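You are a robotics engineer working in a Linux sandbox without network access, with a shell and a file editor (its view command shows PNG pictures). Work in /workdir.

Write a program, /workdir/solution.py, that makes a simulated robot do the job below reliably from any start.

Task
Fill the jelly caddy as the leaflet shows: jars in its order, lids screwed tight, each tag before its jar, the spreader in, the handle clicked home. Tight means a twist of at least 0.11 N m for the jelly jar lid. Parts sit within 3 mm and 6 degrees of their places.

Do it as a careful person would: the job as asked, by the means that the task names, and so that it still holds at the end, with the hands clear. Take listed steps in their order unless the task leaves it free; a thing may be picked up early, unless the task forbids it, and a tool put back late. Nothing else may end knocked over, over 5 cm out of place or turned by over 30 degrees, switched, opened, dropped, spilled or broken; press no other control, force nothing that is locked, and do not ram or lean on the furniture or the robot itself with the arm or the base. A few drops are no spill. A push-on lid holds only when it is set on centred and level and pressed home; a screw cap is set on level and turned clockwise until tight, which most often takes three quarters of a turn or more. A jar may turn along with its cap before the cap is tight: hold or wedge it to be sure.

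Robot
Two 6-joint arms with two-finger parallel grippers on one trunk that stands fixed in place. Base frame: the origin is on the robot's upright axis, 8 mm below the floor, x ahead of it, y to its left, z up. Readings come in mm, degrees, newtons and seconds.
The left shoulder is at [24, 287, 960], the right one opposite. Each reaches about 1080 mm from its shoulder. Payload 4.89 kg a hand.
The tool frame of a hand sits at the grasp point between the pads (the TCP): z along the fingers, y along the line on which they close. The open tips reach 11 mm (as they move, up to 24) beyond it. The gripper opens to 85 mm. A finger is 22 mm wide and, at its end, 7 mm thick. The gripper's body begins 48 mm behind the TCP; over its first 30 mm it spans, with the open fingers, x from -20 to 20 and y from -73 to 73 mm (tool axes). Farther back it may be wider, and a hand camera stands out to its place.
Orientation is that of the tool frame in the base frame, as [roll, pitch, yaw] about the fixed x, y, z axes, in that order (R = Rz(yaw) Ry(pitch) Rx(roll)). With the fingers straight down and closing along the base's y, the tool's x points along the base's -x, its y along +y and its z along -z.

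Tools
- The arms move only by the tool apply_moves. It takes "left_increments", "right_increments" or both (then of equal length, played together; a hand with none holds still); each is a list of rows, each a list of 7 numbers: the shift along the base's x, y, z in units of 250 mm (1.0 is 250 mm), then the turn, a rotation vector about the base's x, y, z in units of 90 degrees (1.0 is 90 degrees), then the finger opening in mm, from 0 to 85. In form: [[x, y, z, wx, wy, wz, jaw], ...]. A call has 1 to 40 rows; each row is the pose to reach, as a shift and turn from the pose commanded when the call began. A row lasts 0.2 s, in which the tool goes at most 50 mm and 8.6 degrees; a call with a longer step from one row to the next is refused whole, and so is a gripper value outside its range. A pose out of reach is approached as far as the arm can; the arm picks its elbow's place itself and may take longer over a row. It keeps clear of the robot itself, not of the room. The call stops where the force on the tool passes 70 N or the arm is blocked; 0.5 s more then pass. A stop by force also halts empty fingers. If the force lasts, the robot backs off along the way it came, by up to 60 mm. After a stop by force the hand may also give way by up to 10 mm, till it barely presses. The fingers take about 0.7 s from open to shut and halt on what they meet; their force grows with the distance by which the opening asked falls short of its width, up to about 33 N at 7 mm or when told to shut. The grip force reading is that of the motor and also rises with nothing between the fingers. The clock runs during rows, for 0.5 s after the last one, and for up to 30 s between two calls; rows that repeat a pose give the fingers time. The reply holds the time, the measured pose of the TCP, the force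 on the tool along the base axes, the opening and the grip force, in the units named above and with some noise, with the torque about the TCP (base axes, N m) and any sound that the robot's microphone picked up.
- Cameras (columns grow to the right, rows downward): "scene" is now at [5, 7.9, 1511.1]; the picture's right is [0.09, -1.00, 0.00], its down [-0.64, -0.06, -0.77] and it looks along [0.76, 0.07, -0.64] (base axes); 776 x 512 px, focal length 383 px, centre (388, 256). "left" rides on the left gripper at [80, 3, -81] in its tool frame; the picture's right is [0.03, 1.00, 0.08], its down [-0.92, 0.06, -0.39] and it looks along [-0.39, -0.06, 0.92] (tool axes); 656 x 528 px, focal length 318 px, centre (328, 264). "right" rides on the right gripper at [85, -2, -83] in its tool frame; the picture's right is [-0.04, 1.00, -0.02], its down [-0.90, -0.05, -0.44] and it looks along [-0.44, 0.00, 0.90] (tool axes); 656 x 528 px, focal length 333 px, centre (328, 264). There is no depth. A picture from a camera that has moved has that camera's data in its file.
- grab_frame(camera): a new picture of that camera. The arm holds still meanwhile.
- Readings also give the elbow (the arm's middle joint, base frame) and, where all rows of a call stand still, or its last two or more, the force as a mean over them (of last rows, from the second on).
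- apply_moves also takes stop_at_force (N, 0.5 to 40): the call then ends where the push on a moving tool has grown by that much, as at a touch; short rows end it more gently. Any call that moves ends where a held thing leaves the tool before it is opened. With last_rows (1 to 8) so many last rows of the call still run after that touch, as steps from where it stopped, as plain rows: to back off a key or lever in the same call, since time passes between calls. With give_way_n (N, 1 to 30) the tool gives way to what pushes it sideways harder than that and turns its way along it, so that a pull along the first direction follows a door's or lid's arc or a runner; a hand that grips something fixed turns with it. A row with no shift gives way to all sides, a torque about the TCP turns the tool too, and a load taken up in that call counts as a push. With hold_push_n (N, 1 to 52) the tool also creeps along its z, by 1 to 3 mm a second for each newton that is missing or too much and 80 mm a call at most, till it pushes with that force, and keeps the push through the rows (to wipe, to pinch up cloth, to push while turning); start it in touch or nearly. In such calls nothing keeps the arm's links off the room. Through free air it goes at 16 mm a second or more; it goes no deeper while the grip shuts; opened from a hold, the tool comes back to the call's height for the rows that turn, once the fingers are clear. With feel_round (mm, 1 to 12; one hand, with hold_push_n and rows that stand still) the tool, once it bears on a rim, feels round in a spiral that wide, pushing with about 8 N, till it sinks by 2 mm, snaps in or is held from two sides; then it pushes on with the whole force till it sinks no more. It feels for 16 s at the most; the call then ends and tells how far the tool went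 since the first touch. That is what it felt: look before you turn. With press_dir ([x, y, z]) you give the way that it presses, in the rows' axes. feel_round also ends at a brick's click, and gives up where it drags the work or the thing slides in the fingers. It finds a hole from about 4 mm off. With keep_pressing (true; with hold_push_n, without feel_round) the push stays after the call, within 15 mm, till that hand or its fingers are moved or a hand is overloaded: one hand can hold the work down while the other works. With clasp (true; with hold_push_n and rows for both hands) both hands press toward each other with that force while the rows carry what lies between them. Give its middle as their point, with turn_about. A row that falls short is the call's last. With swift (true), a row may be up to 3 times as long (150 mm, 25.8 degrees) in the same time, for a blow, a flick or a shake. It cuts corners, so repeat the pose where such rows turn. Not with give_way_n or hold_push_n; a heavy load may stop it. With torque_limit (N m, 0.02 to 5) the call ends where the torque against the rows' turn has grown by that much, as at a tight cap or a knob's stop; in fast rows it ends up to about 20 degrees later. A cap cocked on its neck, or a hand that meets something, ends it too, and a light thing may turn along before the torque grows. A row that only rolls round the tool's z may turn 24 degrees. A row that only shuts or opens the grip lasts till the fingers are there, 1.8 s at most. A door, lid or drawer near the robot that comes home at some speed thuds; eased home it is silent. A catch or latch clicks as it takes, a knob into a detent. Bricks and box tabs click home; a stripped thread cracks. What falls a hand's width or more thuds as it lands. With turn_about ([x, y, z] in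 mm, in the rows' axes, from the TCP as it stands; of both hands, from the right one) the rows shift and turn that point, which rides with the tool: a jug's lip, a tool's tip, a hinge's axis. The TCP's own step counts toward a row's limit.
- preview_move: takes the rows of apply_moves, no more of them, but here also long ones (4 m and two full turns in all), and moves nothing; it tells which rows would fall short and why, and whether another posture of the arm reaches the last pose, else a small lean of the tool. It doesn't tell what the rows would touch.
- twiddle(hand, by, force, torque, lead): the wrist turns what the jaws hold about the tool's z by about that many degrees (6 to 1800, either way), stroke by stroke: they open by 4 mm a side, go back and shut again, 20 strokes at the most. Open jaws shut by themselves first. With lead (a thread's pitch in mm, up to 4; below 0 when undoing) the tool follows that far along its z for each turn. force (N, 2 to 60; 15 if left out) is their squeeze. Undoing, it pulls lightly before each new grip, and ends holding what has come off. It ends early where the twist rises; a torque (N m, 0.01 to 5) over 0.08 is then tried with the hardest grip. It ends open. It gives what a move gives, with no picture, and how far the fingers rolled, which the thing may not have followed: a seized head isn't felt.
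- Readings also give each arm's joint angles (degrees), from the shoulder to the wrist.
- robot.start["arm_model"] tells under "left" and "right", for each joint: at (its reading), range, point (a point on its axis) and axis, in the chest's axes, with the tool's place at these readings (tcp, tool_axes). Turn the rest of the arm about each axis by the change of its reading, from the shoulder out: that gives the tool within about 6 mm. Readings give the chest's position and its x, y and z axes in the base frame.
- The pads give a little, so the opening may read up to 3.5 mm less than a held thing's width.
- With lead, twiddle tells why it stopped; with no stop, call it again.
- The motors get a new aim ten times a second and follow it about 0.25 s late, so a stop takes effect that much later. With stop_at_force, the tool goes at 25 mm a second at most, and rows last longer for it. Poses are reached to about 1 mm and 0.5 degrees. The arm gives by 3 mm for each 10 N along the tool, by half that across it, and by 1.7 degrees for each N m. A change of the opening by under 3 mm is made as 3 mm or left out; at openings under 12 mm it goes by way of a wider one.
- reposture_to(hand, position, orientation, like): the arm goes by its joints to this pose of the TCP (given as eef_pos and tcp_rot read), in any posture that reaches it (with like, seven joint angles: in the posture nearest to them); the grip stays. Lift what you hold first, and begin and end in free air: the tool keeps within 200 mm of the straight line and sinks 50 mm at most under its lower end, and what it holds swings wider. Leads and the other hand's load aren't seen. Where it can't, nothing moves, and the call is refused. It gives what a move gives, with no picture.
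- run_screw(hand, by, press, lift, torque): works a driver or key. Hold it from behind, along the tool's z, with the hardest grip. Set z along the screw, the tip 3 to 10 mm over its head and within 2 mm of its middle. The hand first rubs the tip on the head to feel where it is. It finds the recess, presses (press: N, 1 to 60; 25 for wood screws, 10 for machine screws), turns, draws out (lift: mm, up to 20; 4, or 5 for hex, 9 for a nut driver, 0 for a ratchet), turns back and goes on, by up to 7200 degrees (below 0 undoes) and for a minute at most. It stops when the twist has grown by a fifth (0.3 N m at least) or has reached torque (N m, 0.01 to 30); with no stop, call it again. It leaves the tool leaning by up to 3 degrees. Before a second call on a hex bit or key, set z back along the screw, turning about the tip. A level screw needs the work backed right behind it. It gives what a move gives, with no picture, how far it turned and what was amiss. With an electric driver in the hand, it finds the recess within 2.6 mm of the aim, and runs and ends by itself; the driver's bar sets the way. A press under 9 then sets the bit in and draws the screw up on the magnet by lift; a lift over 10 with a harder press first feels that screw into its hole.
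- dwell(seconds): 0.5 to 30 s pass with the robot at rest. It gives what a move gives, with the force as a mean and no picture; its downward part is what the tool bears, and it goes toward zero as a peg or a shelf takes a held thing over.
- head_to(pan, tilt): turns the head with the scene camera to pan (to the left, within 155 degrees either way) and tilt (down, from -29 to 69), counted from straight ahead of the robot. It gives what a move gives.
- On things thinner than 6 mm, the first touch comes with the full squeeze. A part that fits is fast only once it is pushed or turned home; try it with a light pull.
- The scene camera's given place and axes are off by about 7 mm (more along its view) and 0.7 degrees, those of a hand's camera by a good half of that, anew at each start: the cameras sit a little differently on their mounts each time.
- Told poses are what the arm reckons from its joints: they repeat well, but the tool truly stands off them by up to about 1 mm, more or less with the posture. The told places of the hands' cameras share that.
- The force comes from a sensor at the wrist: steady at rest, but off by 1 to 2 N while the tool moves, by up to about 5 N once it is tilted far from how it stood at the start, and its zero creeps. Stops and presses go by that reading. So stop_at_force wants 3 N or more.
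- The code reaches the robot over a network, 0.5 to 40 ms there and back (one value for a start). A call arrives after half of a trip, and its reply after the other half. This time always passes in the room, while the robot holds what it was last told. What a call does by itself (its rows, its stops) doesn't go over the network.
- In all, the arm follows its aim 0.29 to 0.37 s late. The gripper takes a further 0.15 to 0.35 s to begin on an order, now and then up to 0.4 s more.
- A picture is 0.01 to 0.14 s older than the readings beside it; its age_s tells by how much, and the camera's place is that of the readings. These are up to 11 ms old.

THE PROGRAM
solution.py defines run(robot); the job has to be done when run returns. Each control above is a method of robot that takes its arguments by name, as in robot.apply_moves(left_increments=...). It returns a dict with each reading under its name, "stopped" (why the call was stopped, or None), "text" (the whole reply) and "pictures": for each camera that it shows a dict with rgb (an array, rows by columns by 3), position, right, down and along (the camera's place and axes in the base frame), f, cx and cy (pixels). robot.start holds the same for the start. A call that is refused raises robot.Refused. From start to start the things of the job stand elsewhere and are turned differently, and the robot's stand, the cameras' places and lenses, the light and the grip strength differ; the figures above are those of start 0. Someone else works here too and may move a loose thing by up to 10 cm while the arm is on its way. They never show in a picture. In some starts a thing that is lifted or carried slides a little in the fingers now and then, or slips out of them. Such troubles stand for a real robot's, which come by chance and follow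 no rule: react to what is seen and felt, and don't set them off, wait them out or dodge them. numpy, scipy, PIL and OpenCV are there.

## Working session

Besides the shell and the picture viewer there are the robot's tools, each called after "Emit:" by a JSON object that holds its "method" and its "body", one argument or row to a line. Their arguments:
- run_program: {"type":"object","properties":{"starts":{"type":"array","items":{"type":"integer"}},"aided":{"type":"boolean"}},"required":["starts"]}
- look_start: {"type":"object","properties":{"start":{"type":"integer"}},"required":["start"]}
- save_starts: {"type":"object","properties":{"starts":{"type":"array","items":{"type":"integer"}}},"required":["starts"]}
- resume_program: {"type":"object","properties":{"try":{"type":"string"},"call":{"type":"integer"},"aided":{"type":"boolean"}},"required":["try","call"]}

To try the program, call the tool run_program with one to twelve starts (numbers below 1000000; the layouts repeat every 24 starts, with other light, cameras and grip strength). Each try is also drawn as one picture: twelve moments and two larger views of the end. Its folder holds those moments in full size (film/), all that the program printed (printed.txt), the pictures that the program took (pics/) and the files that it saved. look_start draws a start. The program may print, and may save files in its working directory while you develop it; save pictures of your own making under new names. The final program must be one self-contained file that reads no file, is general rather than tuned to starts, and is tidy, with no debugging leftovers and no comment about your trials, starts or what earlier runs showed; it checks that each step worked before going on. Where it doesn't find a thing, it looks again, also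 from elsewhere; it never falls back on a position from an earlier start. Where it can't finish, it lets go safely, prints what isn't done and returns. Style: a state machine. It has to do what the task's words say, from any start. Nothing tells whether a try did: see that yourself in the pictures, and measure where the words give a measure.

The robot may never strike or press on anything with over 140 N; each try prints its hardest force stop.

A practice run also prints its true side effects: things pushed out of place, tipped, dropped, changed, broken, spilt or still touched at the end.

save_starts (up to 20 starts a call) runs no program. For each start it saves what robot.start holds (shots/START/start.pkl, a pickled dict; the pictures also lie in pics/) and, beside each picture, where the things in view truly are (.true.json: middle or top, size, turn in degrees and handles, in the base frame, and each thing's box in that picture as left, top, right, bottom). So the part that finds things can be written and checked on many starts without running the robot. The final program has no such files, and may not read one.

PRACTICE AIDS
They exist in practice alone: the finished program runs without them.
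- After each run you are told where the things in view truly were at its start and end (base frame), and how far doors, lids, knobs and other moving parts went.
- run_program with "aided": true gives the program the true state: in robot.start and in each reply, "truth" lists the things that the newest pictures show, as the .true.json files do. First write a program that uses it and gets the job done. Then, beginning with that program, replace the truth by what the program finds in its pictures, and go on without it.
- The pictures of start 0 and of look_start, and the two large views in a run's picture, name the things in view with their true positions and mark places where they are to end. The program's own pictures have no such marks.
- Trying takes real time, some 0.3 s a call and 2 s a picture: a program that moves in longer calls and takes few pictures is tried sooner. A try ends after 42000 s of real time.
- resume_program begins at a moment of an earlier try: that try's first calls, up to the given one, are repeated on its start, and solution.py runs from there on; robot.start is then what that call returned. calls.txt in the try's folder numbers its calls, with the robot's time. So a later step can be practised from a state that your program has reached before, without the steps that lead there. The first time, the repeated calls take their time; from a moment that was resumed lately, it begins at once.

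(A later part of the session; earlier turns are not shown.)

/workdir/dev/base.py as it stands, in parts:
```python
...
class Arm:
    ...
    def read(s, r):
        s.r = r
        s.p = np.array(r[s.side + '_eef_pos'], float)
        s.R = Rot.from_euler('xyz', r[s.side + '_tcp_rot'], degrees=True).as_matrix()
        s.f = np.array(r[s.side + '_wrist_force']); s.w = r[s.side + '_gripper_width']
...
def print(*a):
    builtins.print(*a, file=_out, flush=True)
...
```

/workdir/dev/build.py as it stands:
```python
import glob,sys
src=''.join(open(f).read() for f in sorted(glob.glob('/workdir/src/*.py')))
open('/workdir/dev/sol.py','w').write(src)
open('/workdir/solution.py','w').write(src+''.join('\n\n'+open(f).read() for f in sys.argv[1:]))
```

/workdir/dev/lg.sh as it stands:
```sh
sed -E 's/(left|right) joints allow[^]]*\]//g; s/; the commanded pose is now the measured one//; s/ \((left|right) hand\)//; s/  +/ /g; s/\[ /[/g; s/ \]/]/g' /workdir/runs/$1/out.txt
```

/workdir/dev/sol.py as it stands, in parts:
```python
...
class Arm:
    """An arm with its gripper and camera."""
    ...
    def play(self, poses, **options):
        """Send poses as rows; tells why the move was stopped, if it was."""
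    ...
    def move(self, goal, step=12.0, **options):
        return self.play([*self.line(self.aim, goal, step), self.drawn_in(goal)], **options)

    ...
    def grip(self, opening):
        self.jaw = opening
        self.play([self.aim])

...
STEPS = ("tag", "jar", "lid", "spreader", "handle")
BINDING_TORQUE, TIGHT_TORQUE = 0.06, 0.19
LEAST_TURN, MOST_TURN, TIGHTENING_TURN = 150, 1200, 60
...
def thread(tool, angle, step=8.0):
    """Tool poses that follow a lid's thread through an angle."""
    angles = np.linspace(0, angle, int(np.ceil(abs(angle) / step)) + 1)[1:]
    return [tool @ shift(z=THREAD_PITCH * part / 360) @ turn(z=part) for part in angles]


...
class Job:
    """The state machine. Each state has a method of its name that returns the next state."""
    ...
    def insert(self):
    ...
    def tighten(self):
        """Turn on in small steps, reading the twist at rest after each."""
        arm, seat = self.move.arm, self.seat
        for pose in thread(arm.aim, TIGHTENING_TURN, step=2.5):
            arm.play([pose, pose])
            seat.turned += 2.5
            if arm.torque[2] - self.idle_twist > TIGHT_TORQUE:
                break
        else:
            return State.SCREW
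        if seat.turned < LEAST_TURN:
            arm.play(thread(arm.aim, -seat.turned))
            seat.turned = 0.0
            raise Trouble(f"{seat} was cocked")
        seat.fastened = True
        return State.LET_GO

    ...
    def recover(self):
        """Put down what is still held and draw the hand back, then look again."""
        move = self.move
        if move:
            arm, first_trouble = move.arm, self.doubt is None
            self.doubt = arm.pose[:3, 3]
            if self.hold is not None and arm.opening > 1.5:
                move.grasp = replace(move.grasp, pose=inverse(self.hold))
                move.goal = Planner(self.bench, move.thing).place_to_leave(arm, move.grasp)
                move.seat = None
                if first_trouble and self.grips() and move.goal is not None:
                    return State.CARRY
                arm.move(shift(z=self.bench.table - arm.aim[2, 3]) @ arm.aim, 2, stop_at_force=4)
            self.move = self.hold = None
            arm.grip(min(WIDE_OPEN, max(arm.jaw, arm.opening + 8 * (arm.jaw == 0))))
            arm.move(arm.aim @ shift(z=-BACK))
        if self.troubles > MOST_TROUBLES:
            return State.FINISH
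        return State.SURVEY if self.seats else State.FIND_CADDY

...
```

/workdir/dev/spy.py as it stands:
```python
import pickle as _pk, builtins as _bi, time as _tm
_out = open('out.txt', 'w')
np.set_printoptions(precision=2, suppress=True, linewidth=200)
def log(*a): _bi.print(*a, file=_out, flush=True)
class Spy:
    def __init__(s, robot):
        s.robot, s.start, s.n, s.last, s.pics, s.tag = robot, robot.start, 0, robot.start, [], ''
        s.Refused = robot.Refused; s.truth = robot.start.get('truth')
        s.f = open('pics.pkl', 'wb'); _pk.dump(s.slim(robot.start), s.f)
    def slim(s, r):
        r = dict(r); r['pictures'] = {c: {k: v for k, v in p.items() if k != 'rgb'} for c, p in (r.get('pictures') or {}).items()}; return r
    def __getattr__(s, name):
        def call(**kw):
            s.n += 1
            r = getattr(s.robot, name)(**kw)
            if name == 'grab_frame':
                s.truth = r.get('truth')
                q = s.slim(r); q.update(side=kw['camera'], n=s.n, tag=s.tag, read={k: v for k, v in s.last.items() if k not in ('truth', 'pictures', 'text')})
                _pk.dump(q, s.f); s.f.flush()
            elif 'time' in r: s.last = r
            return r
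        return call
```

View /workdir/v/a.png

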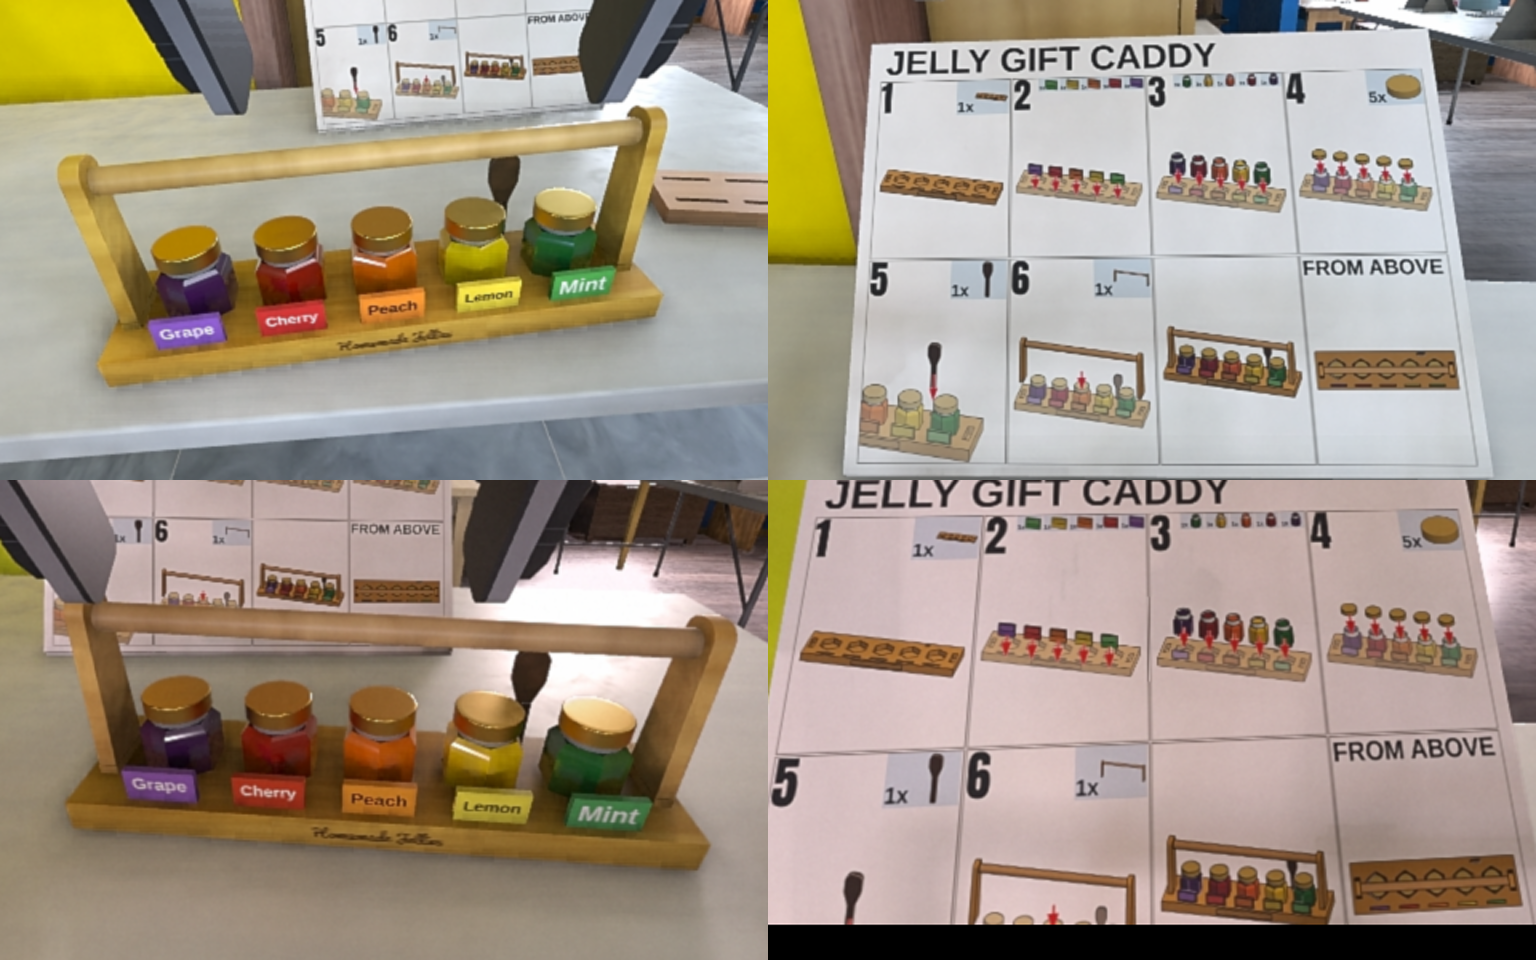

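```bash
cd /workdir && cat > dev/torq.py <<'E'
import sys,re,glob
for d in sorted(glob.glob('/workdir/runs/'+sys.argv[1]+'*')):
    L=open(d+'/out.txt').read().split('\n'); out=[]; idle=0
    tz=lambda l:float(re.search(r'T \[([^]]*)\]',l).group(1).split()[2])
    for i,l in enumerate(L):
        if 'SCREW @' in l:
            try: idle=tz(L[i+2])
            except Exception: pass
        if 'TIGHTEN @' in l:
            t=[]; k=i+1
            while ' T [' in L[k]: t.append(tz(L[k])-idle); k+=1
            out.append(' '.join(f'{100*x:.0f}' for x in t[-5:])+f'({len(t)})')
    print(d[-7:],' | '.join(out), [re.search(r'heard: \w+',l).group(0) for l in L if 'heard:' in l])
E
python3 dev/torq.py 012;  bash dev/lg.sh 012_start27 | grep -A22 -m1 "SCREW" | cut -c1-160; for s in 24 25 26 27 31 32 34 35; do bash dev/lg.sh 012_start$s | grep -A8 "PRESS" | grep -B1 -A1 -E "heard|stopped" | cut -c1-90; done
```

```text
start24 12 14 17 19 21(7) | 13 14 17 18 20(7) | 16 18 18 18 46(8) | 16 17 18 18 44(9) | 12 15 16 18 20(7) ['heard: snap']
start25 13 15 16 19 20(8) | 12 16 17 18 20(7) | 13 16 19 18 24(9) | 5 6 5 5 6(24) | 16 17 19 19 20(10) | 11 12 13 16 22(6) ['heard: snap']
start26 13 18 17 19 22(8) | 12 15 16 18 20(8) | 16 17 18 18 32(8) | 11 13 18 17 20(7) | 12 14 16 18 20(7) ['heard: snap']
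start27 14 16 19 19 20(8) | 14 17 18 19 21(9) | 16 19 19 19 65(10) | 16 19 18 19 50(8) | 19 19 19 18 62(9) ['heard: snap']
start31 13 15 17 19 20(8) | 11 13 17 18 20(7) | 0 0 16 18 20(5) | 6 7 6 7 6(24) | 14 16 16 19 21(9) | 10 11 14 14 20(6) ['heard: snap']
start32 14 16 19 19 21(7) | 13 15 16 18 21(7) | 14 16 17 19 21(7) | 12 14 16 17 22(7) | 17 18 19 18 66(9) ['heard: snap']
start34 15 15 15 19 20(7) | 5 3 3 3 4(24) | 4 5 5 2 3(24) | 12 16 17 19 21(7) | 12 17 15 18 20(24) | 12 14 15 18 20(6) | 4 5 4 4 5(24) | 14 15 17 18 21(7) ['heard: snap']
start35 18 19 19 18 58(9) | 17 18 17 19 43(9) | 3 12 14 16 20(6) | 3 4 4 5 5(24) | 15 16 19 19 20(9) | 15 18 19 19 21(8) ['heard: snap']
 SCREW @382 t=1021
 383 r [737.4 -271.4 807.2] r-26 w48.4 F [0.2 -0.2 -0.5] T [0.03 0.02 -0.02] 
 384 r [739. -271.5 808.6] r-167 w48.4 F [0.3 -0.1 -0.9] T [0.01 0.06 -0.02] 
 385 r [739. -271.5 808.6] r-167 w41.0 F [0.2 0.2 -0.9] T [-0.02 0.03 -0.01] 
 386 r [738.9 -270.8 805.9] r108 w41.0 F [-0.9 0. 6.] T [-0.03 0.13 0.01] 
 SCREW @386 t=1040
 387 r [738.9 -270.8 805.9] r108 w48.8 F [0.3 0.2 -0.4] T [-0.04 0.06 -0.01] 
 388 r [738. -271.8 803.1] r-167 w48.8 F [0.2 -0.1 -0.6] T [0.02 0.04 -0.01] 
 389 r [737.9 -271.8 803.2] r-167 w41.0 F [0.1 -0.2 -0.7] T [0.04 0.02 -0.01] 
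 390 r [737.9 -271.4 803.1] r-155 w41.0 F [-0.3 1.1 0.1] T [0.06 0.06 -0.13] stopped in row 4: the torque grew by the amount asked
 TIGHTEN @390 t=1054
 391 r [738. -271.5 803.1] r-153 w41.0 F [0.4 -0.6 -0.8] T [0.03 -0.02 -0.01] 
 392 r [738. -271.4 803.1] r-150 w41.0 F [0.3 0.6 -0.4] T [-0.02 0.05 0.02] 
 393 r [737.9 -271.3 803.1] r-148 w41.0 F [0.5 0.5 -0.6] T [-0.03 0.09 0.12] 
 394 r [737.9 -270.9 803.] r-145 w41.0 F [0.6 -0.3 -0.6] T [0.06 0.09 0.13] 
 395 r [737.9 -271. 803.] r-143 w41.0 F [0.8 2.9 -0.4] T [0. 0.1 0.15] 
 396 r [737.9 -271.1 803.] r-140 w41.0 F [0.8 2.6 -0.3] T [0.03 0.11 0.18] 
 397 r [737.9 -271.2 803.] r-138 w41.0 F [0.6 2.5 -0.4] T [0.02 0.08 0.18] 
 398 r [737.8 -271.3 803.] r-135 w41.0 F [0.3 2.8 -0.4] T [-0.01 0.07 0.19] 
 LET_GO @398 t=1062
 399 r [737.8 -272.2 802.9] r-135 w48.8 F [0.3 0.3 -0.6] T [-0.04 0.06 -0.01] 
 400 r [738. -272. 867.7] r-135 w48.8 F [0.2 -0.1 -1.] T [0.02 0.04 -0.02] 
 fit the lid n=1 0.73 [0.49 -0.93 0.8 -0.09 -0.07 0.]
 511 r [822.1 5.3 906.1] r22 w0.0 F [0.8 0.2 -0.6] T [-0.05 0.12 -0.01] 
 512 r [822.4 5.1 886.7] r22 w0.0 F [1.4 0.5 0.3] T [-0.08 0.2 -0.01] stopped in row 14: t
 513 r [822.2 5.4 885.1] r22 w0.0 F [-3.1 -2. 23.8] T [-0.09 0.31 -0.03] heard: snap
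 514 r [822. 5.3 923.3] r22 w0.0 F [1.6 0.5 -0.9] T [-0.08 0.24 -0.02] 
 719 r [669.3 60.2 896.5] r19 w0.0 F [-0.8 -0.1 0.3] T [0. -0.1 -0.01] 
 720 r [669.4 60.1 877.2] r19 w0.0 F [-1. -0.2 1.9] T [0.02 -0.14 0.] stopped in row 13: t
 721 r [669.6 59.9 875.8] r19 w0.0 F [-5.3 -3.7 24.2] T [-0.03 0.05 0.01] heard: snap
 722 r [669.3 59.7 915.9] r19 w0.0 F [-0.5 -0.4 -0.1] T [0.06 -0.07 0.02] 
 589 l [806. 127. 898.7] r-21 w0.0 F [0.3 -0.5 -0.2] T [0.06 0.04 -0.02] 
 590 l [806.4 127.1 879.4] r-21 w0.0 F [0.9 -0.4 1.] T [0.02 0.08 -0.02] stopped in row 13
 591 l [807.1 127. 877.9] r-21 w0.0 F [-4.5 1.7 24.7] T [0.06 0.23 -0.03] heard: snap
 592 l [806.3 126.9 917.1] r-21 w0.0 F [0.5 -0.3 -0.3] T [0.01 0.07 -0.03] 
 660 r [743.8 -145.4 892.6] r15 w0.0 F [0. 0.4 -0.5] T [-0.04 0.02 0.] 
 661 r [744.1 -145.3 872.5] r15 w0.0 F [0.4 0.1 0.3] T [-0.01 0.07 0.] stopped in row 13: 
 662 r [744. -145.1 871.4] r15 w0.0 F [-2. -0.9 25.1] T [-0.07 0.11 0.] heard: snap
 663 r [743.3 -145.2 911.] r15 w0.0 F [0.2 0.1 -0.8] T [0.01 0.06 -0.03] 
 557 r [829.1 -112.9 899.2] r17 w0.0 F [-0.8 -1.2 1.8] T [0.16 -0.13 -0.03] 
 558 r [828.4 -112.9 879.3] r17 w0.0 F [-1. -1.1 2.6] T [0.15 -0.15 -0.02] stopped in row 
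 559 r [828.4 -112.6 878.1] r17 w0.0 F [-6. -2.5 24.8] T [0.04 0.03 -0.01] heard: snap
 560 r [828.2 -112.7 917.7] r17 w0.0 F [-1. -1.3 1.3] T [0.17 -0.15 -0.02] 
 681 r [767. 21.2 898.4] r-162 w0.0 F [-0.7 -1.2 0.5] T [0.24 -0.1 -0.04] 
 682 r [767.2 21.3 878.9] r-162 w0.0 F [-0.1 -0.6 1.8] T [0.17 -0.03 -0.01] stopped in row
 683 r [767.4 21.6 877.3] r-162 w0.0 F [-5.6 -3.1 26.] T [0.06 0.05 0.01] heard: snap
 684 r [766.8 21.1 917.1] r-162 w0.0 F [0. -0.7 0.] T [0.16 0.02 -0.04] 
 584 l [668.7 -28.2 891.] r125 w0.0 F [1.2 -0.6 -0.8] T [0.12 0.17 -0.02] 
 585 l [669.3 -28.5 871.3] r125 w0.0 F [1.2 -1.3 0.7] T [0.18 0.21 -0.02] stopped in row 1
 586 l [669.3 -28.7 869.9] r125 w0.0 F [-4. 0.2 24.5] T [0.19 0.34 -0.03] heard: snap
 587 l [669.2 -28.2 909.2] r125 w0.0 F [1.6 -0.8 -1.5] T [0.16 0.23 -0.04] 
 649 r [847.5 -83.1 898.9] r21 w0.0 F [-0.2 -0.2 -0.7] T [0.06 -0.04 0.03] 
 650 r [847.5 -83.1 879.8] r21 w0.0 F [0.1 -0.3 0.2] T [0.08 0. 0.04] stopped in row 13: t
 651 r [847.1 -83.1 878.4] r21 w0.0 F [-4.9 -2.4 24.4] T [0.05 0.09 0.06] heard: snap
 652 r [847.1 -82.7 916.8] r21 w0.0 F [0.4 -0.6 -0.5] T [0.1 0.05 0.04] 
```

```bash
cd /workdir && cat > /tmp/e.py <<'E'
import sys; sys.path.insert(0,'dev'); from ed import *
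sub('70',"BINDING_TORQUE, TIGHT_TORQUE = 0.06, 0.19","BINDING_TORQUE, TIGHT_TORQUE = 0.06, 0.165")
sub('70','''        arm, seat = self.move.arm, self.seat
        for pose in thread(arm.aim, TIGHTENING_TURN, step=2.5):
            arm.play([pose, pose])
            seat.turned += 2.5
            if arm.torque[2] - self.idle_twist > TIGHT_TORQUE:
''','''        arm, seat, twists = self.move.arm, self.seat, [0.0]
        for pose in thread(arm.aim, TIGHTENING_TURN, step=2.5):
            arm.play([pose, pose])
            seat.turned += 2.5
            twists.append(arm.torque[2] - self.idle_twist)
            if np.mean(twists[-2:]) > TIGHT_TORQUE:
''')
sub('70','''            self.doubt = arm.pose[:3, 3]
''','''            self.doubt = arm.pose[:3, 3]
            arm.play([arm.aim] * 5)
''')
E
python3 /tmp/e.py; cat > dev/drop.py <<'E'
_D = dict(left=None, dice=None, count=0)
_P = dict(tag=.25, jar=.3, lid=.25, spreader=.6, handle=.6)
MOST_TROUBLES = 40; _IMPATIENCE = 9
def _carry(self, _f=Job.carry):
    if _D['dice'] is None: _D['dice'] = np.random.default_rng(int(abs(self.caddy.pose[0, 3]) * 1000))
    d = _D['dice']; _D['left'] = int(d.integers(8, 34)) if d.random() < _P[self.move.thing.kind] and _D.get('last') != str(self.move.thing) else None
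    _D['job'] = self
    try: return _f(self)
    finally: _D['left'] = None
Job.carry = _carry
def _play(self, poses, _f=Arm.play, **k):
    if _D['left'] is None or self is not _D['job'].move.arm: return _f(self, poses, **k)
    if len(poses) < _D['left']:
        _D['left'] -= len(poses); return _f(self, poses, **k)
    n, _D['left'] = _D['left'], None
    _f(self, poses[:n], **k); log('XX DROP', _D['job'].move.thing, self.pose[:3, 3]); _D['last'] = str(_D['job'].move.thing)
    self.grip(self.opening + 7); self.grip(0); self.reply['stopped'] = 'injected drop'
    return 'injected drop'
Arm.play = _play
E
python3 dev/build.py dev/spy.py dev/watch.py dev/drop.py; python3 -c "import solution" ; rm -f out.txt states.pkl
```

```text
(no output)
```

Emit:
{"method": "run_program", "body": {
  "starts": [48,50,52,53,54,57,58,59],
  "aided": true
}}

```text
start 48: the program ran to its end; ended at 4778 s after 1764 calls; force stops 0; side effects: jc grape was dropped, not set down; picture: runs/013_start48/film.png
truly, at the start (base frame, mm): jelly caddy middle [821.0, 6.0, 744.0], turned -91.0 degrees; grape jelly jar middle [709.0, 123.0, 763.0], turned 5.0 degrees; grape tag middle [737.0, -280.0, 756.0], turned -79.0 degrees; cherry jelly jar middle [666.0, 62.0, 763.0], turned -179.0 degrees; cherry tag middle [685.0, -233.0, 756.0], turned -79.0 degrees; peach jelly jar middle [859.0, 255.0, 763.0], turned -69.0 degrees; peach tag middle [727.0, -225.0, 756.0], turned -79.0 degrees; lemon jelly jar middle [826.0, 487.0, 763.0], turned -63.0 degrees; lemon tag middle [696.0, -288.0, 756.0], turned 101.0 degrees; mint jelly jar middle [1008.0, 474.0, 763.0], turned 77.0 degrees; mint tag middle [707.0, -343.0, 756.0], turned -79.0 degrees; wooden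 spreader middle [748.0, -335.0, 782.0], turned 101.0 degrees; jelly jar lid middle [838.0, -236.0, 739.0], turned 167.0 degrees; jelly jar lid middle [679.0, -125.0, 739.0], turned -109.0 degrees; jelly jar lid middle [848.0, -429.0, 739.0], turned -15.0 degrees; jelly jar lid middle [746.0, 441.0, 739.0], turned 54.0 degrees
truly, at the end (base frame, mm): jelly caddy middle [822.0, 6.0, 744.0], turned -91.0 degrees; grape jelly jar middle [827.0, 134.0, 771.0], turned -34.0 degrees; grape tag middle [787.0, 135.0, 758.0], turned 89.0 degrees; cherry jelly jar middle [826.0, 70.0, 771.0], turned 86.0 degrees; cherry tag middle [785.0, 70.0, 758.0], turned 89.0 degrees; peach jelly jar middle [824.0, 6.0, 771.0], turned -94.0 degrees; peach tag middle [784.0, 7.0, 758.0], turned 89.0 degrees; lemon jelly jar middle [823.0, -58.0, 771.0], turned -94.0 degrees; lemon tag middle [783.0, -57.0, 758.0], turned -91.0 degrees; mint jelly jar middle [822.0, -122.0, 771.0], turned 86.0 degrees; mint tag middle [781.0, -121.0, 758.0], turned -91.0 degrees; wooden spreader middle [679.0, -30.0, 736.0], turned 0.0 degrees; jelly jar lid middle [824.0, 6.0, 799.0], turned -138.0 degrees; jelly jar lid middle [822.0, -122.0, 799.0], turned -69.0 degrees; jelly jar lid middle [823.0, -58.0, 799.0], turned 44.0 degrees; jelly jar lid middle [826.0, 70.0, 799.0], turned 97.0 degrees
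The leaflet shows: grape, cherry, peach, lemon, mint
CARRY: the peach tag could not be lifted: injected drop
CARRY: the grape jar could not be lifted: stopped in row 6 (left hand): the held thing left the tool; the commanded pose is now the measured one
CARRY: the grape jar was stopped on its way down
CARRY: the left arm did not arrive: injected drop
CARRY: the peach jar could not be lifted: stopped in row 7 (left hand): the held thing left the tool; the commanded pose is now the measured one
CARRY: the left arm did not arrive: injected drop
CARRY: the left arm did not arrive: injected drop
GRASP: the fingers missed the cherry jar
CARRY: the left arm did not arrive: injected drop
GRASP: the fingers missed the lid
CARRY: the spreader could not be lifted: stopped in row 7 (right hand): the held thing left the tool; the commanded pose is now the measured one
APPROACH: the spreader is no longer where it was
CARRY: the spreader could not be lifted: injected drop
CARRY: the spreader could not be lifted: stopped in row 6 (right hand): the held thing left the tool; the commanded pose is now the measured one
Not done: the spreader, the handle

start 50: the program ran to its end; ended at 2355 s after 889 calls; force stops 0; side effects: jc cherry broken; jc cherry was dropped, not set down; picture: runs/013_start50/film.png
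truly, at the start (base frame, mm): jelly caddy middle [805.0, 126.0, 731.0], turned -81.0 degrees; grape jelly jar middle [563.0, 358.0, 752.0], turned -164.0 degrees; grape tag middle [704.0, -267.0, 744.0], turned 141.0 degrees; cherry jelly jar middle [677.0, 123.0, 752.0], turned 98.0 degrees; cherry tag middle [778.0, -270.0, 744.0], turned 141.0 degrees; peach jelly jar middle [587.0, 550.0, 752.0], turned 161.0 degrees; peach tag middle [796.0, -342.0, 744.0], turned 141.0 degrees; lemon jelly jar middle [906.0, 394.0, 752.0], turned 122.0 degrees; lemon tag middle [750.0, -304.0, 744.0], turned 141.0 degrees; mint jelly jar middle [678.0, 426.0, 752.0], turned -31.0 degrees; mint tag middle [732.0, -233.0, 744.0], turned 141.0 degrees; wooden spreader middle [824.0, -308.0, 772.0], turned 141.0 degrees; jelly jar lid middle [1006.0, -219.0, 726.0], turned 117.0 degrees; jelly jar lid middle [729.0, -109.0, 726.0], turned 113.0 degrees; jelly jar lid middle [677.0, -143.0, 726.0], turned 126.0 degrees; jelly jar lid middle [595.0, 255.0, 726.0], turned 74.0 degrees
truly, at the end (base frame, mm): jelly caddy middle [803.0, 126.0, 731.0], turned -81.0 degrees; grape jelly jar middle [784.0, 258.0, 760.0], turned -140.0 degrees; grape tag middle [743.0, 252.0, 746.0], turned 99.0 degrees; cherry jelly jar middle [2064.0, 2109.0, -60023.0], turned 98.0 degrees; cherry tag middle [754.0, 186.0, 746.0], turned 99.0 degrees; peach jelly jar middle [806.0, 127.0, 760.0], turned 100.0 degrees; peach tag middle [764.0, 120.0, 746.0], turned 99.0 degrees; lemon jelly jar middle [816.0, 61.0, 760.0], turned 40.0 degrees; lemon tag middle [775.0, 54.0, 746.0], turned -81.0 degrees; mint jelly jar middle [827.0, -5.0, 760.0], turned -20.0 degrees; mint tag middle [786.0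, -12.0, 746.0], turned -81.0 degrees; wooden spreader middle [824.0, -308.0, 772.0], turned 141.0 degrees; jelly jar lid middle [1006.0, -219.0, 726.0], turned 117.0 degrees; jelly jar lid middle [729.0, -109.0, 726.0], turned 113.0 degrees; jelly jar lid middle [677.0, -143.0, 726.0], turned 126.0 degrees; jelly jar lid middle [595.0, 255.0, 726.0], turned 74.0 degrees
The leaflet shows: grape, cherry, peach, lemon, mint
CARRY: the right arm did not arrive: injected drop
CARRY: the cherry jar was stopped on its way down
CARRY: the peach jar could not be lifted: injected drop
SURVEY: the right arm did not arrive: it fell short
CARRY: the left arm did not arrive: stopped in row 10 (left hand): the held thing left the tool; the commanded pose is now the measured one
SURVEY: not all found: jar
SURVEY: not all found: jar
SURVEY: not all found: jar
Not done: the cherry jar, the grape lid, the cherry lid, the peach lid, the lemon lid, the mint lid, the spreader, the handle

start 52: the program ran to its end; ended at 2362 s after 849 calls; force stops 0; side effects: jc lid1 was dropped, not set down; picture: runs/013_start52/film.png
truly, at the start (base frame, mm): jelly caddy middle [777.0, -9.0, 741.0], turned 82.0 degrees; grape jelly jar middle [688.0, 356.0, 761.0], turned -167.0 degrees; grape tag middle [770.0, -431.0, 753.0], turned 110.0 degrees; cherry jelly jar middle [780.0, 261.0, 761.0], turned -77.0 degrees; cherry tag middle [749.0, -375.0, 753.0], turned -70.0 degrees; peach jelly jar middle [832.0, 352.0, 761.0], turned 74.0 degrees; peach tag middle [728.0, -319.0, 753.0], turned 110.0 degrees; lemon jelly jar middle [666.0, 168.0, 761.0], turned 37.0 degrees; lemon tag middle [791.0, -359.0, 753.0], turned -70.0 degrees; mint jelly jar middle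 [658.0, -48.0, 761.0], turned 49.0 degrees; mint tag middle [770.0, -304.0, 753.0], turned 110.0 degrees; wooden spreader middle [812.0, -415.0, 781.0], turned 110.0 degrees; jelly jar lid middle [662.0, -240.0, 736.0], turned 30.0 degrees; jelly jar lid middle [878.0, -367.0, 736.0], turned -110.0 degrees; jelly jar lid middle [980.0, -251.0, 736.0], turned 126.0 degrees; jelly jar lid middle [955.0, 267.0, 736.0], turned -56.0 degrees
truly, at the end (base frame, mm): jelly caddy middle [777.0, -8.0, 741.0], turned 82.0 degrees; grape jelly jar middle [756.0, -142.0, 769.0], turned -158.0 degrees; grape tag middle [798.0, -147.0, 755.0], turned -98.0 degrees; cherry jelly jar middle [765.0, -75.0, 769.0], turned -158.0 degrees; cherry tag middle [807.0, -81.0, 755.0], turned 82.0 degrees; peach jelly jar middle [775.0, -8.0, 769.0], turned 82.0 degrees; peach tag middle [817.0, -14.0, 755.0], turned -98.0 degrees; lemon jelly jar middle [785.0, 59.0, 769.0], turned -38.0 degrees; lemon tag middle [826.0, 53.0, 755.0], turned 82.0 degrees; mint jelly jar middle [793.0, 126.0, 769.0], turned 82.0 degrees; wooden spreader middle [813.0, -414.0, 781.0], turned 111.0 degrees; jelly jar lid middle [701.0, -191.0, 748.0], turned 39.0 degrees; jelly jar lid middle [878.0, -367.0, 736.0], turned -110.0 degrees; jelly jar lid middle [980.0, -251.0, 736.0], turned 126.0 degrees; jelly jar lid middle [955.0, 267.0, 736.0], turned -56.0 degrees; jelly jar lid middle [746.0, 387.0, 736.0], turned 119.0 degrees
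The leaflet shows: grape, cherry, peach, lemon, mint
CARRY: the grape tag was stopped on its way down
CARRY: the right arm did not arrive: injected drop
CARRY: the right arm did not arrive: injected drop
CARRY: the lemon jar could not be lifted: injected drop
CARRY: the right arm did not arrive: injected drop
SURVEY: not all found: lid
SURVEY: not all found: lid
SURVEY: not all found: lid
SURVEY: not all found: lid
Not done: the grape lid, the cherry lid, the peach lid, the lemon lid, the mint lid, the spreader, the handle

start 53: the program ran to its end; ended at 1117 s after 403 calls; force stops 0; side effects: jc cherry tag on the floor; picture: runs/013_start53/film.png
truly, at the start (base frame, mm): jelly caddy middle [815.0, -28.0, 741.0], turned -92.0 degrees; grape jelly jar middle [731.0, 291.0, 761.0], turned -47.0 degrees; grape tag middle [734.0, -314.0, 753.0], turned -77.0 degrees; cherry jelly jar middle [691.0, 14.0, 761.0], turned 99.0 degrees; cherry tag middle [747.0, -371.0, 753.0], turned -77.0 degrees; peach jelly jar middle [873.0, 291.0, 761.0], turned -2.0 degrees; peach tag middle [790.0, -361.0, 753.0], turned -77.0 degrees; lemon jelly jar middle [686.0, 131.0, 761.0], turned -7.0 degrees; lemon tag middle [760.0, -429.0, 753.0], turned -77.0 degrees; mint jelly jar middle [656.0, 250.0, 761.0], turned 2.0 degrees; mint tag middle [777.0, -304.0, 753.0], turned 103.0 degrees; wooden spreader middle [803.0, -419.0, 781.0], turned 103.0 degrees; jelly jar lid middle [704.0, -104.0, 736.0], turned -18.0 degrees; jelly jar lid middle [1017.0, -132.0, 736.0], turned 60.0 degrees; jelly jar lid middle [944.0, -301.0, 736.0], turned 21.0 degrees; jelly jar lid middle [793.0, 421.0, 736.0], turned 73.0 degrees
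truly, at the end (base frame, mm): jelly caddy middle [815.0, -28.0, 741.0], turned -92.0 degrees; grape jelly jar middle [731.0, 291.0, 761.0], turned -47.0 degrees; grape tag middle [734.0, -314.0, 753.0], turned -77.0 degrees; cherry jelly jar middle [691.0, 14.0, 761.0], turned 99.0 degrees; peach jelly jar middle [873.0, 291.0, 761.0], turned -2.0 degrees; peach tag middle [849.0, -273.0, 732.0], turned -178.0 degrees; lemon jelly jar middle [686.0, 131.0, 761.0], turned -7.0 degrees; lemon tag middle [760.0, -429.0, 753.0], turned -77.0 degrees; mint jelly jar middle [656.0, 250.0, 761.0], turned 2.0 degrees; mint tag middle [771.0, -160.0, 755.0], turned -92.0 degrees; wooden spreader middle [803.0, -419.0, 781.0], turned 103.0 degrees; jelly jar lid middle [704.0, -104.0, 736.0], turned -18.0 degrees; jelly jar lid middle [1017.0, -132.0, 736.0], turned 60.0 degrees; jelly jar lid middle [944.0, -301.0, 736.0], turned 21.0 degrees; jelly jar lid middle [793.0, 421.0, 736.0], turned 73.0 degrees; jelly jar lid middle [917.0, 381.0, 736.0], turned 103.0 degrees
The leaflet shows: grape, cherry, peach, lemon, mint
CARRY: the right arm did not arrive: injected drop
CARRY: the right arm did not arrive: injected drop
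SURVEY: not all found: tag
SURVEY: not all found: tag
SURVEY: not all found: tag
SURVEY: not all found: tag
Not done: the grape tag, the cherry tag, the peach tag, the lemon tag, the grape jar, the cherry jar, the peach jar, the lemon jar, the mint jar, the grape lid, the cherry lid, the peach lid, the lemon lid, the mint lid, the spreader, the handle

start 54: the program ran to its end; ended at 665 s after 240 calls; force stops 0; side effects: none; picture: runs/013_start54/film.png
truly, at the start (base frame, mm): jelly caddy middle [700.0, 5.0, 727.0], turned -92.0 degrees; grape jelly jar middle [585.0, 178.0, 748.0], turned 39.0 degrees; grape tag middle [529.0, -370.0, 740.0], turned -81.0 degrees; cherry jelly jar middle [714.0, 243.0, 748.0], turned 80.0 degrees; cherry tag middle [564.0, -304.0, 740.0], turned 99.0 degrees; peach jelly jar middle [783.0, 281.0, 748.0], turned -27.0 degrees; peach tag middle [520.0, -311.0, 740.0], turned 99.0 degrees; lemon jelly jar middle [670.0, 439.0, 748.0], turned -121.0 degrees; lemon tag middle [574.0, -363.0, 740.0], turned -81.0 degrees; mint jelly jar middle [911.0, 339.0, 748.0], turned 131.0 degrees; mint tag middle [539.0, -429.0, 740.0], turned 99.0 degrees; wooden spreader middle [583.0, -422.0, 768.0], turned 99.0 degrees; jelly jar lid middle [724.0, -329.0, 722.0], turned -50.0 degrees; jelly jar lid middle [800.0, -434.0, 722.0], turned -62.0 degrees; jelly jar lid middle [563.0, 3.0, 722.0], turned 0.0 degrees; jelly jar lid middle [895.0, 79.0, 722.0], turned 115.0 degrees
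truly, at the end (base frame, mm): jelly caddy middle [700.0, 5.0, 727.0], turned -92.0 degrees; grape jelly jar middle [585.0, 178.0, 748.0], turned 39.0 degrees; grape tag middle [530.0, -370.0, 740.0], turned -80.0 degrees; cherry jelly jar middle [714.0, 243.0, 748.0], turned 80.0 degrees; cherry tag middle [564.0, -304.0, 740.0], turned 100.0 degrees; peach jelly jar middle [783.0, 281.0, 748.0], turned -27.0 degrees; peach tag middle [520.0, -311.0, 740.0], turned 100.0 degrees; lemon jelly jar middle [670.0, 439.0, 748.0], turned -121.0 degrees; lemon tag middle [574.0, -363.0, 740.0], turned -80.0 degrees; mint jelly jar middle [911.0, 339.0, 748.0], turned 131.0 degrees; mint tag middle [539.0, -427.0, 745.0], turned 99.0 degrees; wooden spreader middle [588.0, -421.0, 768.0], turned 100.0 degrees; jelly jar lid middle [724.0, -329.0, 722.0], turned -50.0 degrees; jelly jar lid middle [800.0, -434.0, 722.0], turned -62.0 degrees; jelly jar lid middle [563.0, 3.0, 722.0], turned 0.0 degrees; jelly jar lid middle [895.0, 79.0, 722.0], turned 115.0 degrees
The leaflet shows: grape, cherry, peach, lemon, mint
CARRY: the mint tag could not be lifted: stopped in row 7 (right hand): the held thing left the tool; the commanded pose is now the measured one
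SURVEY: not all found: tag
SURVEY: the left arm did not arrive: it fell short
SURVEY: not all found: tag
SURVEY: the left arm did not arrive: it fell short
Not done: the grape tag, the cherry tag, the peach tag, the lemon tag, the mint tag, the grape jar, the cherry jar, the peach jar, the lemon jar, the mint jar, the grape lid, the cherry lid, the peach lid, the lemon lid, the mint lid, the spreader, the handle

start 57: the program ran to its end; ended at 1724 s after 635 calls; force stops 0; side effects: jc lid4 on the floor; jc mint was dropped, not set down; picture: runs/013_start57/film.png
truly, at the start (base frame, mm): jelly caddy middle [659.0, -201.0, 730.0], turned -120.0 degrees; grape jelly jar middle [793.0, 155.0, 750.0], turned 25.0 degrees; grape tag middle [608.0, -474.0, 743.0], turned 82.0 degrees; cherry jelly jar middle [813.0, 53.0, 750.0], turned -3.0 degrees; cherry tag middle [557.0, -526.0, 743.0], turned 82.0 degrees; peach jelly jar middle [697.0, 101.0, 750.0], turned -168.0 degrees; peach tag middle [565.0, -468.0, 743.0], turned 82.0 degrees; lemon jelly jar middle [603.0, 10.0, 750.0], turned 110.0 degrees; lemon tag middle [601.0, -532.0, 743.0], turned 82.0 degrees; mint jelly jar middle [810.0, 306.0, 750.0], turned 64.0 degrees; mint tag middle [549.0, -584.0, 743.0], turned 82.0 degrees; wooden spreader middle [593.0, -590.0, 770.0], turned 82.0 degrees; jelly jar lid middle [870.0, -396.0, 725.0], turned -45.0 degrees; jelly jar lid middle [692.0, -522.0, 725.0], turned -149.0 degrees; jelly jar lid middle [850.0, -530.0, 725.0], turned -49.0 degrees; jelly jar lid middle [695.0, 220.0, 725.0], turned 28.0 degrees
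truly, at the end (base frame, mm): jelly caddy middle [659.0, -201.0, 730.0], turned -120.0 degrees; grape jelly jar middle [726.0, -87.0, 758.0], turned 0.0 degrees; grape tag middle [690.0, -67.0, 745.0], turned -120.0 degrees; cherry jelly jar middle [694.0, -145.0, 758.0], turned 60.0 degrees; cherry tag middle [657.0, -124.0, 745.0], turned -119.0 degrees; peach jelly jar middle [662.0, -203.0, 758.0], turned -120.0 degrees; peach tag middle [625.0, -182.0, 745.0], turned -120.0 degrees; lemon jelly jar middle [629.0, -260.0, 758.0], turned 60.0 degrees; lemon tag middle [592.0, -240.0, 745.0], turned -120.0 degrees; mint jelly jar middle [725.0, 231.0, 742.0], turned 43.0 degrees; mint tag middle [560.0, -297.0, 745.0], turned 60.0 degrees; wooden spreader middle [593.0, -590.0, 770.0], turned 82.0 degrees; jelly jar lid middle [870.0, -396.0, 725.0], turned -45.0 degrees; jelly jar lid middle [692.0, -522.0, 725.0], turned -149.0 degrees; jelly jar lid middle [850.0, -530.0, 725.0], turned -49.0 degrees; jelly jar lid middle [1001.0, 1281.0, 0.0], turned 39.0 degrees
The leaflet shows: grape, cherry, peach, lemon, mint
CARRY: the lemon jar could not be lifted: stopped in row 6 (right hand): the held thing left the tool; the commanded pose is now the measured one
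CARRY: the right arm did not arrive: injected drop
CARRY: the left arm did not arrive: injected drop
SURVEY: not all found: jar, lid
SURVEY: not all found: jar, lid
SURVEY: not all found: jar, lid
SURVEY: not all found: jar, lid
Not done: the mint jar, the grape lid, the cherry lid, the peach lid, the lemon lid, the mint lid, the spreader, the handle

start 58: the program ran to its end; ended at 3105 s after 1082 calls; force stops 0; side effects: none; picture: runs/013_start58/film.png
truly, at the start (base frame, mm): jelly caddy middle [668.0, -29.0, 731.0], turned 119.0 degrees; grape jelly jar middle [782.0, 402.0, 750.0], turned 104.0 degrees; grape tag middle [635.0, -326.0, 743.0], turned 110.0 degrees; cherry jelly jar middle [618.0, 268.0, 750.0], turned 21.0 degrees; cherry tag middle [654.0, -378.0, 743.0], turned -70.0 degrees; peach jelly jar middle [538.0, 322.0, 750.0], turned 8.0 degrees; peach tag middle [674.0, -312.0, 743.0], turned 110.0 degrees; lemon jelly jar middle [819.0, 107.0, 750.0], turned 37.0 degrees; lemon tag middle [655.0, -260.0, 743.0], turned 110.0 degrees; mint jelly jar middle [885.0, 252.0, 750.0], turned 164.0 degrees; mint tag middle [616.0, -274.0, 743.0], turned -70.0 degrees; wooden spreader middle [693.0, -364.0, 769.0], turned 110.0 degrees; jelly jar lid middle [742.0, -242.0, 726.0], turned 156.0 degrees; jelly jar lid middle [571.0, -468.0, 726.0], turned -135.0 degrees; jelly jar lid middle [554.0, -322.0, 726.0], turned 150.0 degrees; jelly jar lid middle [717.0, 273.0, 726.0], turned -73.0 degrees
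truly, at the end (base frame, mm): jelly caddy middle [668.0, -30.0, 731.0], turned 120.0 degrees; grape jelly jar middle [727.0, -140.0, 758.0], turned 117.0 degrees; grape tag middle [762.0, -121.0, 745.0], turned 120.0 degrees; cherry jelly jar middle [696.0, -86.0, 758.0], turned 57.0 degrees; cherry tag middle [731.0, -66.0, 745.0], turned -60.0 degrees; peach jelly jar middle [665.0, -31.0, 758.0], turned -63.0 degrees; peach tag middle [700.0, -12.0, 745.0], turned 120.0 degrees; lemon jelly jar middle [634.0, 24.0, 758.0], turned 117.0 degrees; lemon tag middle [669.0, 43.0, 745.0], turned 120.0 degrees; mint jelly jar middle [603.0, 78.0, 758.0], turned 177.0 degrees; mint tag middle [638.0, 98.0, 745.0], turned 120.0 degrees; wooden spreader middle [588.0, 34.0, 771.0], turned 120.0 degrees; jelly jar lid middle [696.0, -86.0, 785.0], turned -176.0 degrees; jelly jar lid middle [665.0, -31.0, 785.0], turned -109.0 degrees; jelly jar lid middle [727.0, -140.0, 785.0], turned 138.0 degrees; jelly jar lid middle [603.0, 78.0, 785.0], turned -87.0 degrees
The leaflet shows: grape, cherry, peach, lemon, mint
CARRY: the right arm did not arrive: stopped in row 14 (right hand): the held thing left the tool; the commanded pose is now the measured one
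CARRY: the right arm did not arrive: injected drop
CARRY: the right arm did not arrive: injected drop
CARRY: the left arm did not arrive: injected drop
CARRY: the lemon jar could not be lifted: injected drop
APPROACH: the lemon jar is no longer where it was
CARRY: the right arm did not arrive: injected drop
The caddy is filled.

start 59: the program ran to its end; ended at 1566 s after 549 calls; force stops 0; side effects: jc lid1 was dropped, not set down; picture: runs/013_start59/film.png
truly, at the start (base frame, mm): jelly caddy middle [846.0, -81.0, 735.0], turned -97.0 degrees; grape jelly jar middle [730.0, 277.0, 755.0], turned 172.0 degrees; grape tag middle [707.0, -442.0, 747.0], turned 101.0 degrees; cherry jelly jar middle [967.0, 173.0, 755.0], turned 152.0 degrees; cherry tag middle [685.0, -329.0, 747.0], turned -79.0 degrees; peach jelly jar middle [870.0, 371.0, 755.0], turned -50.0 degrees; peach tag middle [727.0, -321.0, 747.0], turned -79.0 degrees; lemon jelly jar middle [682.0, 112.0, 755.0], turned 139.0 degrees; lemon tag middle [738.0, -377.0, 747.0], turned -79.0 degrees; mint jelly jar middle [694.0, 200.0, 755.0], turned 11.0 degrees; mint tag middle [696.0, -385.0, 747.0], turned -79.0 degrees; wooden spreader middle [749.0, -433.0, 774.0], turned 101.0 degrees; jelly jar lid middle [720.0, -83.0, 730.0], turned 180.0 degrees; jelly jar lid middle [625.0, -433.0, 730.0], turned 132.0 degrees; jelly jar lid middle [816.0, -381.0, 730.0], turned 118.0 degrees; jelly jar lid middle [801.0, 170.0, 730.0], turned 1.0 degrees
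truly, at the end (base frame, mm): jelly caddy middle [846.0, -81.0, 734.0], turned -97.0 degrees; grape jelly jar middle [864.0, 48.0, 762.0], turned 144.0 degrees; grape tag middle [823.0, 53.0, 749.0], turned 83.0 degrees; cherry jelly jar middle [857.0, -16.0, 762.0], turned 144.0 degrees; cherry tag middle [816.0, -11.0, 749.0], turned 83.0 degrees; peach jelly jar middle [849.0, -81.0, 762.0], turned -97.0 degrees; peach tag middle [808.0, -76.0, 749.0], turned 83.0 degrees; lemon jelly jar middle [842.0, -146.0, 762.0], turned 141.0 degrees; lemon tag middle [801.0, -141.0, 749.0], turned 83.0 degrees; mint jelly jar middle [823.0, -202.0, 767.0], turned -36.0 degrees; mint tag middle [793.0, -205.0, 749.0], turned 83.0 degrees; wooden spreader middle [749.0, -433.0, 774.0], turned 101.0 degrees; jelly jar lid middle [803.0, -189.0, 787.0], turned 114.0 degrees; jelly jar lid middle [842.0, -146.0, 790.0], turned -118.0 degrees; jelly jar lid middle [816.0, -381.0, 730.0], turned 118.0 degrees; jelly jar lid middle [801.0, 170.0, 730.0], turned 1.0 degrees
The leaflet shows: grape, cherry, peach, lemon, mint
CARRY: the lid was stopped on its way down
SURVEY: not all found: jar, lid
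SURVEY: not all found: jar, lid
SURVEY: not all found: jar, lid
SURVEY: not all found: jar
Not done: the mint jar, the grape lid, the cherry lid, the peach lid, the mint lid, the spreader, the handle
```

```bash
cd /workdir && for s in 48 50 54 57 58; do echo "--- $s"; bash dev/lg.sh 013_start$s | grep -B3 -E "^ [0-9]+ .*held thing" | grep -v "CARRY" | cut -c1-110; done; for s in 48 50 52 53 54 57 58 59; do echo "--- $s"; bash dev/lg.sh 013_start$s | grep -E "XX|heard|fell short" | cut -c1-110 | sed -E 's/F \[.*\] T \[[^]]*\]//' | tr '\n' ';'; echo; done
```

```text
--- 48
 253 l [708.3 123.1 787.1] r-49 w56.4 F [0. 0. 0.8] T [0. -0.02 -0.03] 
 254 l [708.2 123.1 787.3] r-49 w43.2 F [-0.7 -0.3 0.9] T [0.04 -0.09 -0.03] 
 255 l [709.2 123. 813.2] r-49 w34.4 F [-0.1 0.5 -1.8] T [-0.08 -0.01 -0.03] stopped in row 6: the held thing 
--
 487 l [855.2 253.9 786.1] r-25 w56.4 F [0.8 0.3 1.1] T [-0.04 0.13 -0.03] 
 488 l [855.2 253.8 786.3] r-25 w43.2 F [0.1 0.6 1.5] T [-0.07 0.1 -0.04] 
 489 l [855.2 253.8 814.5] r-25 w34.8 F [0.3 0.6 -1.6] T [-0.08 0.02 -0.05] stopped in row 7: the held thing l
--
 1225 r [748.6 -336.1 832.1] r73 w18.8 F [-0.5 -1.1 -0.7] T [0.17 -0.05 0.04] 
 1226 r [748.6 -336.1 832.1] r73 w5.5 F [-0.3 -0.7 -0.7] T [0.12 -0.04 0.04] 
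 1227 r [747.9 -336.1 860.] r73 w0.0 F [-0.4 -1.6 -1.6] T [0.25 -0.06 0.03] stopped in row 7: the held thing l
--
 1458 r [678.5 71.3 758.4] r-61 w34.4 F [0.1 -0.9 -0.8] T [0.15 0. 0.03] 
 1459 r [678.5 71.3 758.4] r-61 w22.3 F [0.3 -0.8 -0.7] T [0.15 0.02 0.02] 
 1460 r [678.8 71.3 784.4] r-61 w0.0 F [0.5 -1.3 -0.5] T [0.22 0.05 0.02] stopped in row 6: the held thing lef
--- 50
 711 l [779.5 187.5 835.2] r27 w36.4 F [0.5 -0.2 -2.3] T [0.03 0.04 -0.01] 
 712 l [762.8 180.1 898.] r26 w36.4 F [0.1 0.5 -2.1] T [-0.08 -0.01 -0.06] 
 713 l [607.5 110.8 887.5] r-2 w0.0 F [0.2 0.1 -0.4] T [-0.03 0.03 0.] heard: crash stopped in row 10: the hel
--- 54
 72 r [539.3 -430. 770.] r64 w17.6 F [-0.8 -0.3 2.2] T [0.02 -0.07 0.01] 
 73 r [539.3 -430. 768.9] r64 w4.7 F [0.3 0. 0.6] T [0. 0.04 0.] 
 74 r [539.4 -429.7 797.4] r64 w0.0 F [0.7 0.1 -0.3] T [-0.02 0.08 -0.02] stopped in row 7: the held thing lef
--- 57
 172 r [601.7 9.7 774.2] r7 w57.5 F [-1.2 -1.1 -0.3] T [0.15 -0.18 0.01] 
 173 r [601.7 9.7 774.2] r7 w44.8 F [-1. -0.7 -0.6] T [0.12 -0.16 0.01] 
 174 r [602.3 9.7 796.9] r7 w36.0 F [-0.8 -0.6 -3.] T [0.09 -0.1 0.] stopped in row 6: the held thing left the
--- 58
 74 r [654.4 -258.9 798.3] r72 w4.4 F [0.4 -0.4 -0.4] T [0.05 0.07 -0.03] 
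 75 r [654.4 -259.6 862.9] r72 w4.4 F [0.2 0.6 0.4] T [-0.07 0.02 -0.04] 
 76 r [665.9 7.5 864.5] r86 w0.0 F [0. 0.1 0.2] T [-0.01 0.02 -0.02] stopped in row 14: the held thing left th
--- 48
XX DROP the peach tag [727.3 -223.7 876.8]; 76 r [727.3 -223.8 876.9] r84 w12.0  heard: thud;XX DROP the grape jar [826. 132.5 873.7];XX DROP the cherry jar [732. 65.1 881.7];XX DROP the peach jar [840.2 188.2 880.8];XX DROP the cherry jar [620.9 -16.2 855.7]; 668 l [620.9 -16.3 855.7] r96 w41.5  heard: thud;XX DROP the peach jar [819.5 324.9 885.]; 842 l [819.4 324.9 885.1] r52 w41.5  heard: thud;XX DROP the spreader [755. -336.2 924.6]; 1361 r [755.1 -336.2 924.6] r71 w12.8  heard: thud;
--- 50
XX DROP the cherry tag [767.1 -188.6 865.]; 148 r [767.1 -189.6 864.9] r24 w12.0  heard: thud;XX DROP the cherry jar [797. 192.3 846.5];XX DROP the peach jar [586.1 549.7 868.4]; 514 l [586.1 549.6 868.5] r17 w52.4  heard: thud;!! TROUBLE survey 571 Trouble('the right arm did not arrive: it fell short'); 713 l [607.5 110.8 887.5] r-2 w0.0  heard: crash stopped in row 10: the hel;
--- 52
XX DROP the grape tag [798.4 -146.8 860.7];XX DROP the mint tag [785.9 -148.6 870.9];XX DROP the grape tag [732.2 -20.6 862.5];XX DROP the lemon jar [666.6 169.6 864.3];XX DROP the lid [714.8 -183.2 885.];
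--- 53
XX DROP the peach tag [787.5 -321. 875.8];XX DROP the cherry tag [764.6 -148.9 875.5]; 169 r [764.5 -148.9 875.5] r-2 w12.0  heard: thud, thud;
--- 54
!! TROUBLE survey 158 Trouble('the left arm did not arrive: it fell short');!! TROUBLE survey 239 Trouble('the left arm did not arrive: it fell short');
--- 57
XX DROP the lemon jar [609.2 -53.8 868.4]; 246 r [609.2 -53.6 868.7] r12 w52.0  heard: thud;XX DROP the mint jar [755.7 189.3 867.3]; 402 l [755.7 189.3 867.3] r33 w0.0  heard: thud;
--- 58
XX DROP the mint tag [616.3 -274.9 863.7];XX DROP the lemon tag [669.3 -52.9 853.8];XX DROP the cherry jar [692.6 -63.9 874.];XX DROP the lemon jar [818.9 107.8 840.5];XX DROP the handle [849.7 -137.3 936.]; 934 r [849.7 -137.3 936.1] r77 w23.1  heard: thud; 1022 l [667.7 -29.3 869.5] r124 w0.0  heard: snap;
--- 59
XX DROP the lid [833.1 -210.2 891.];
```

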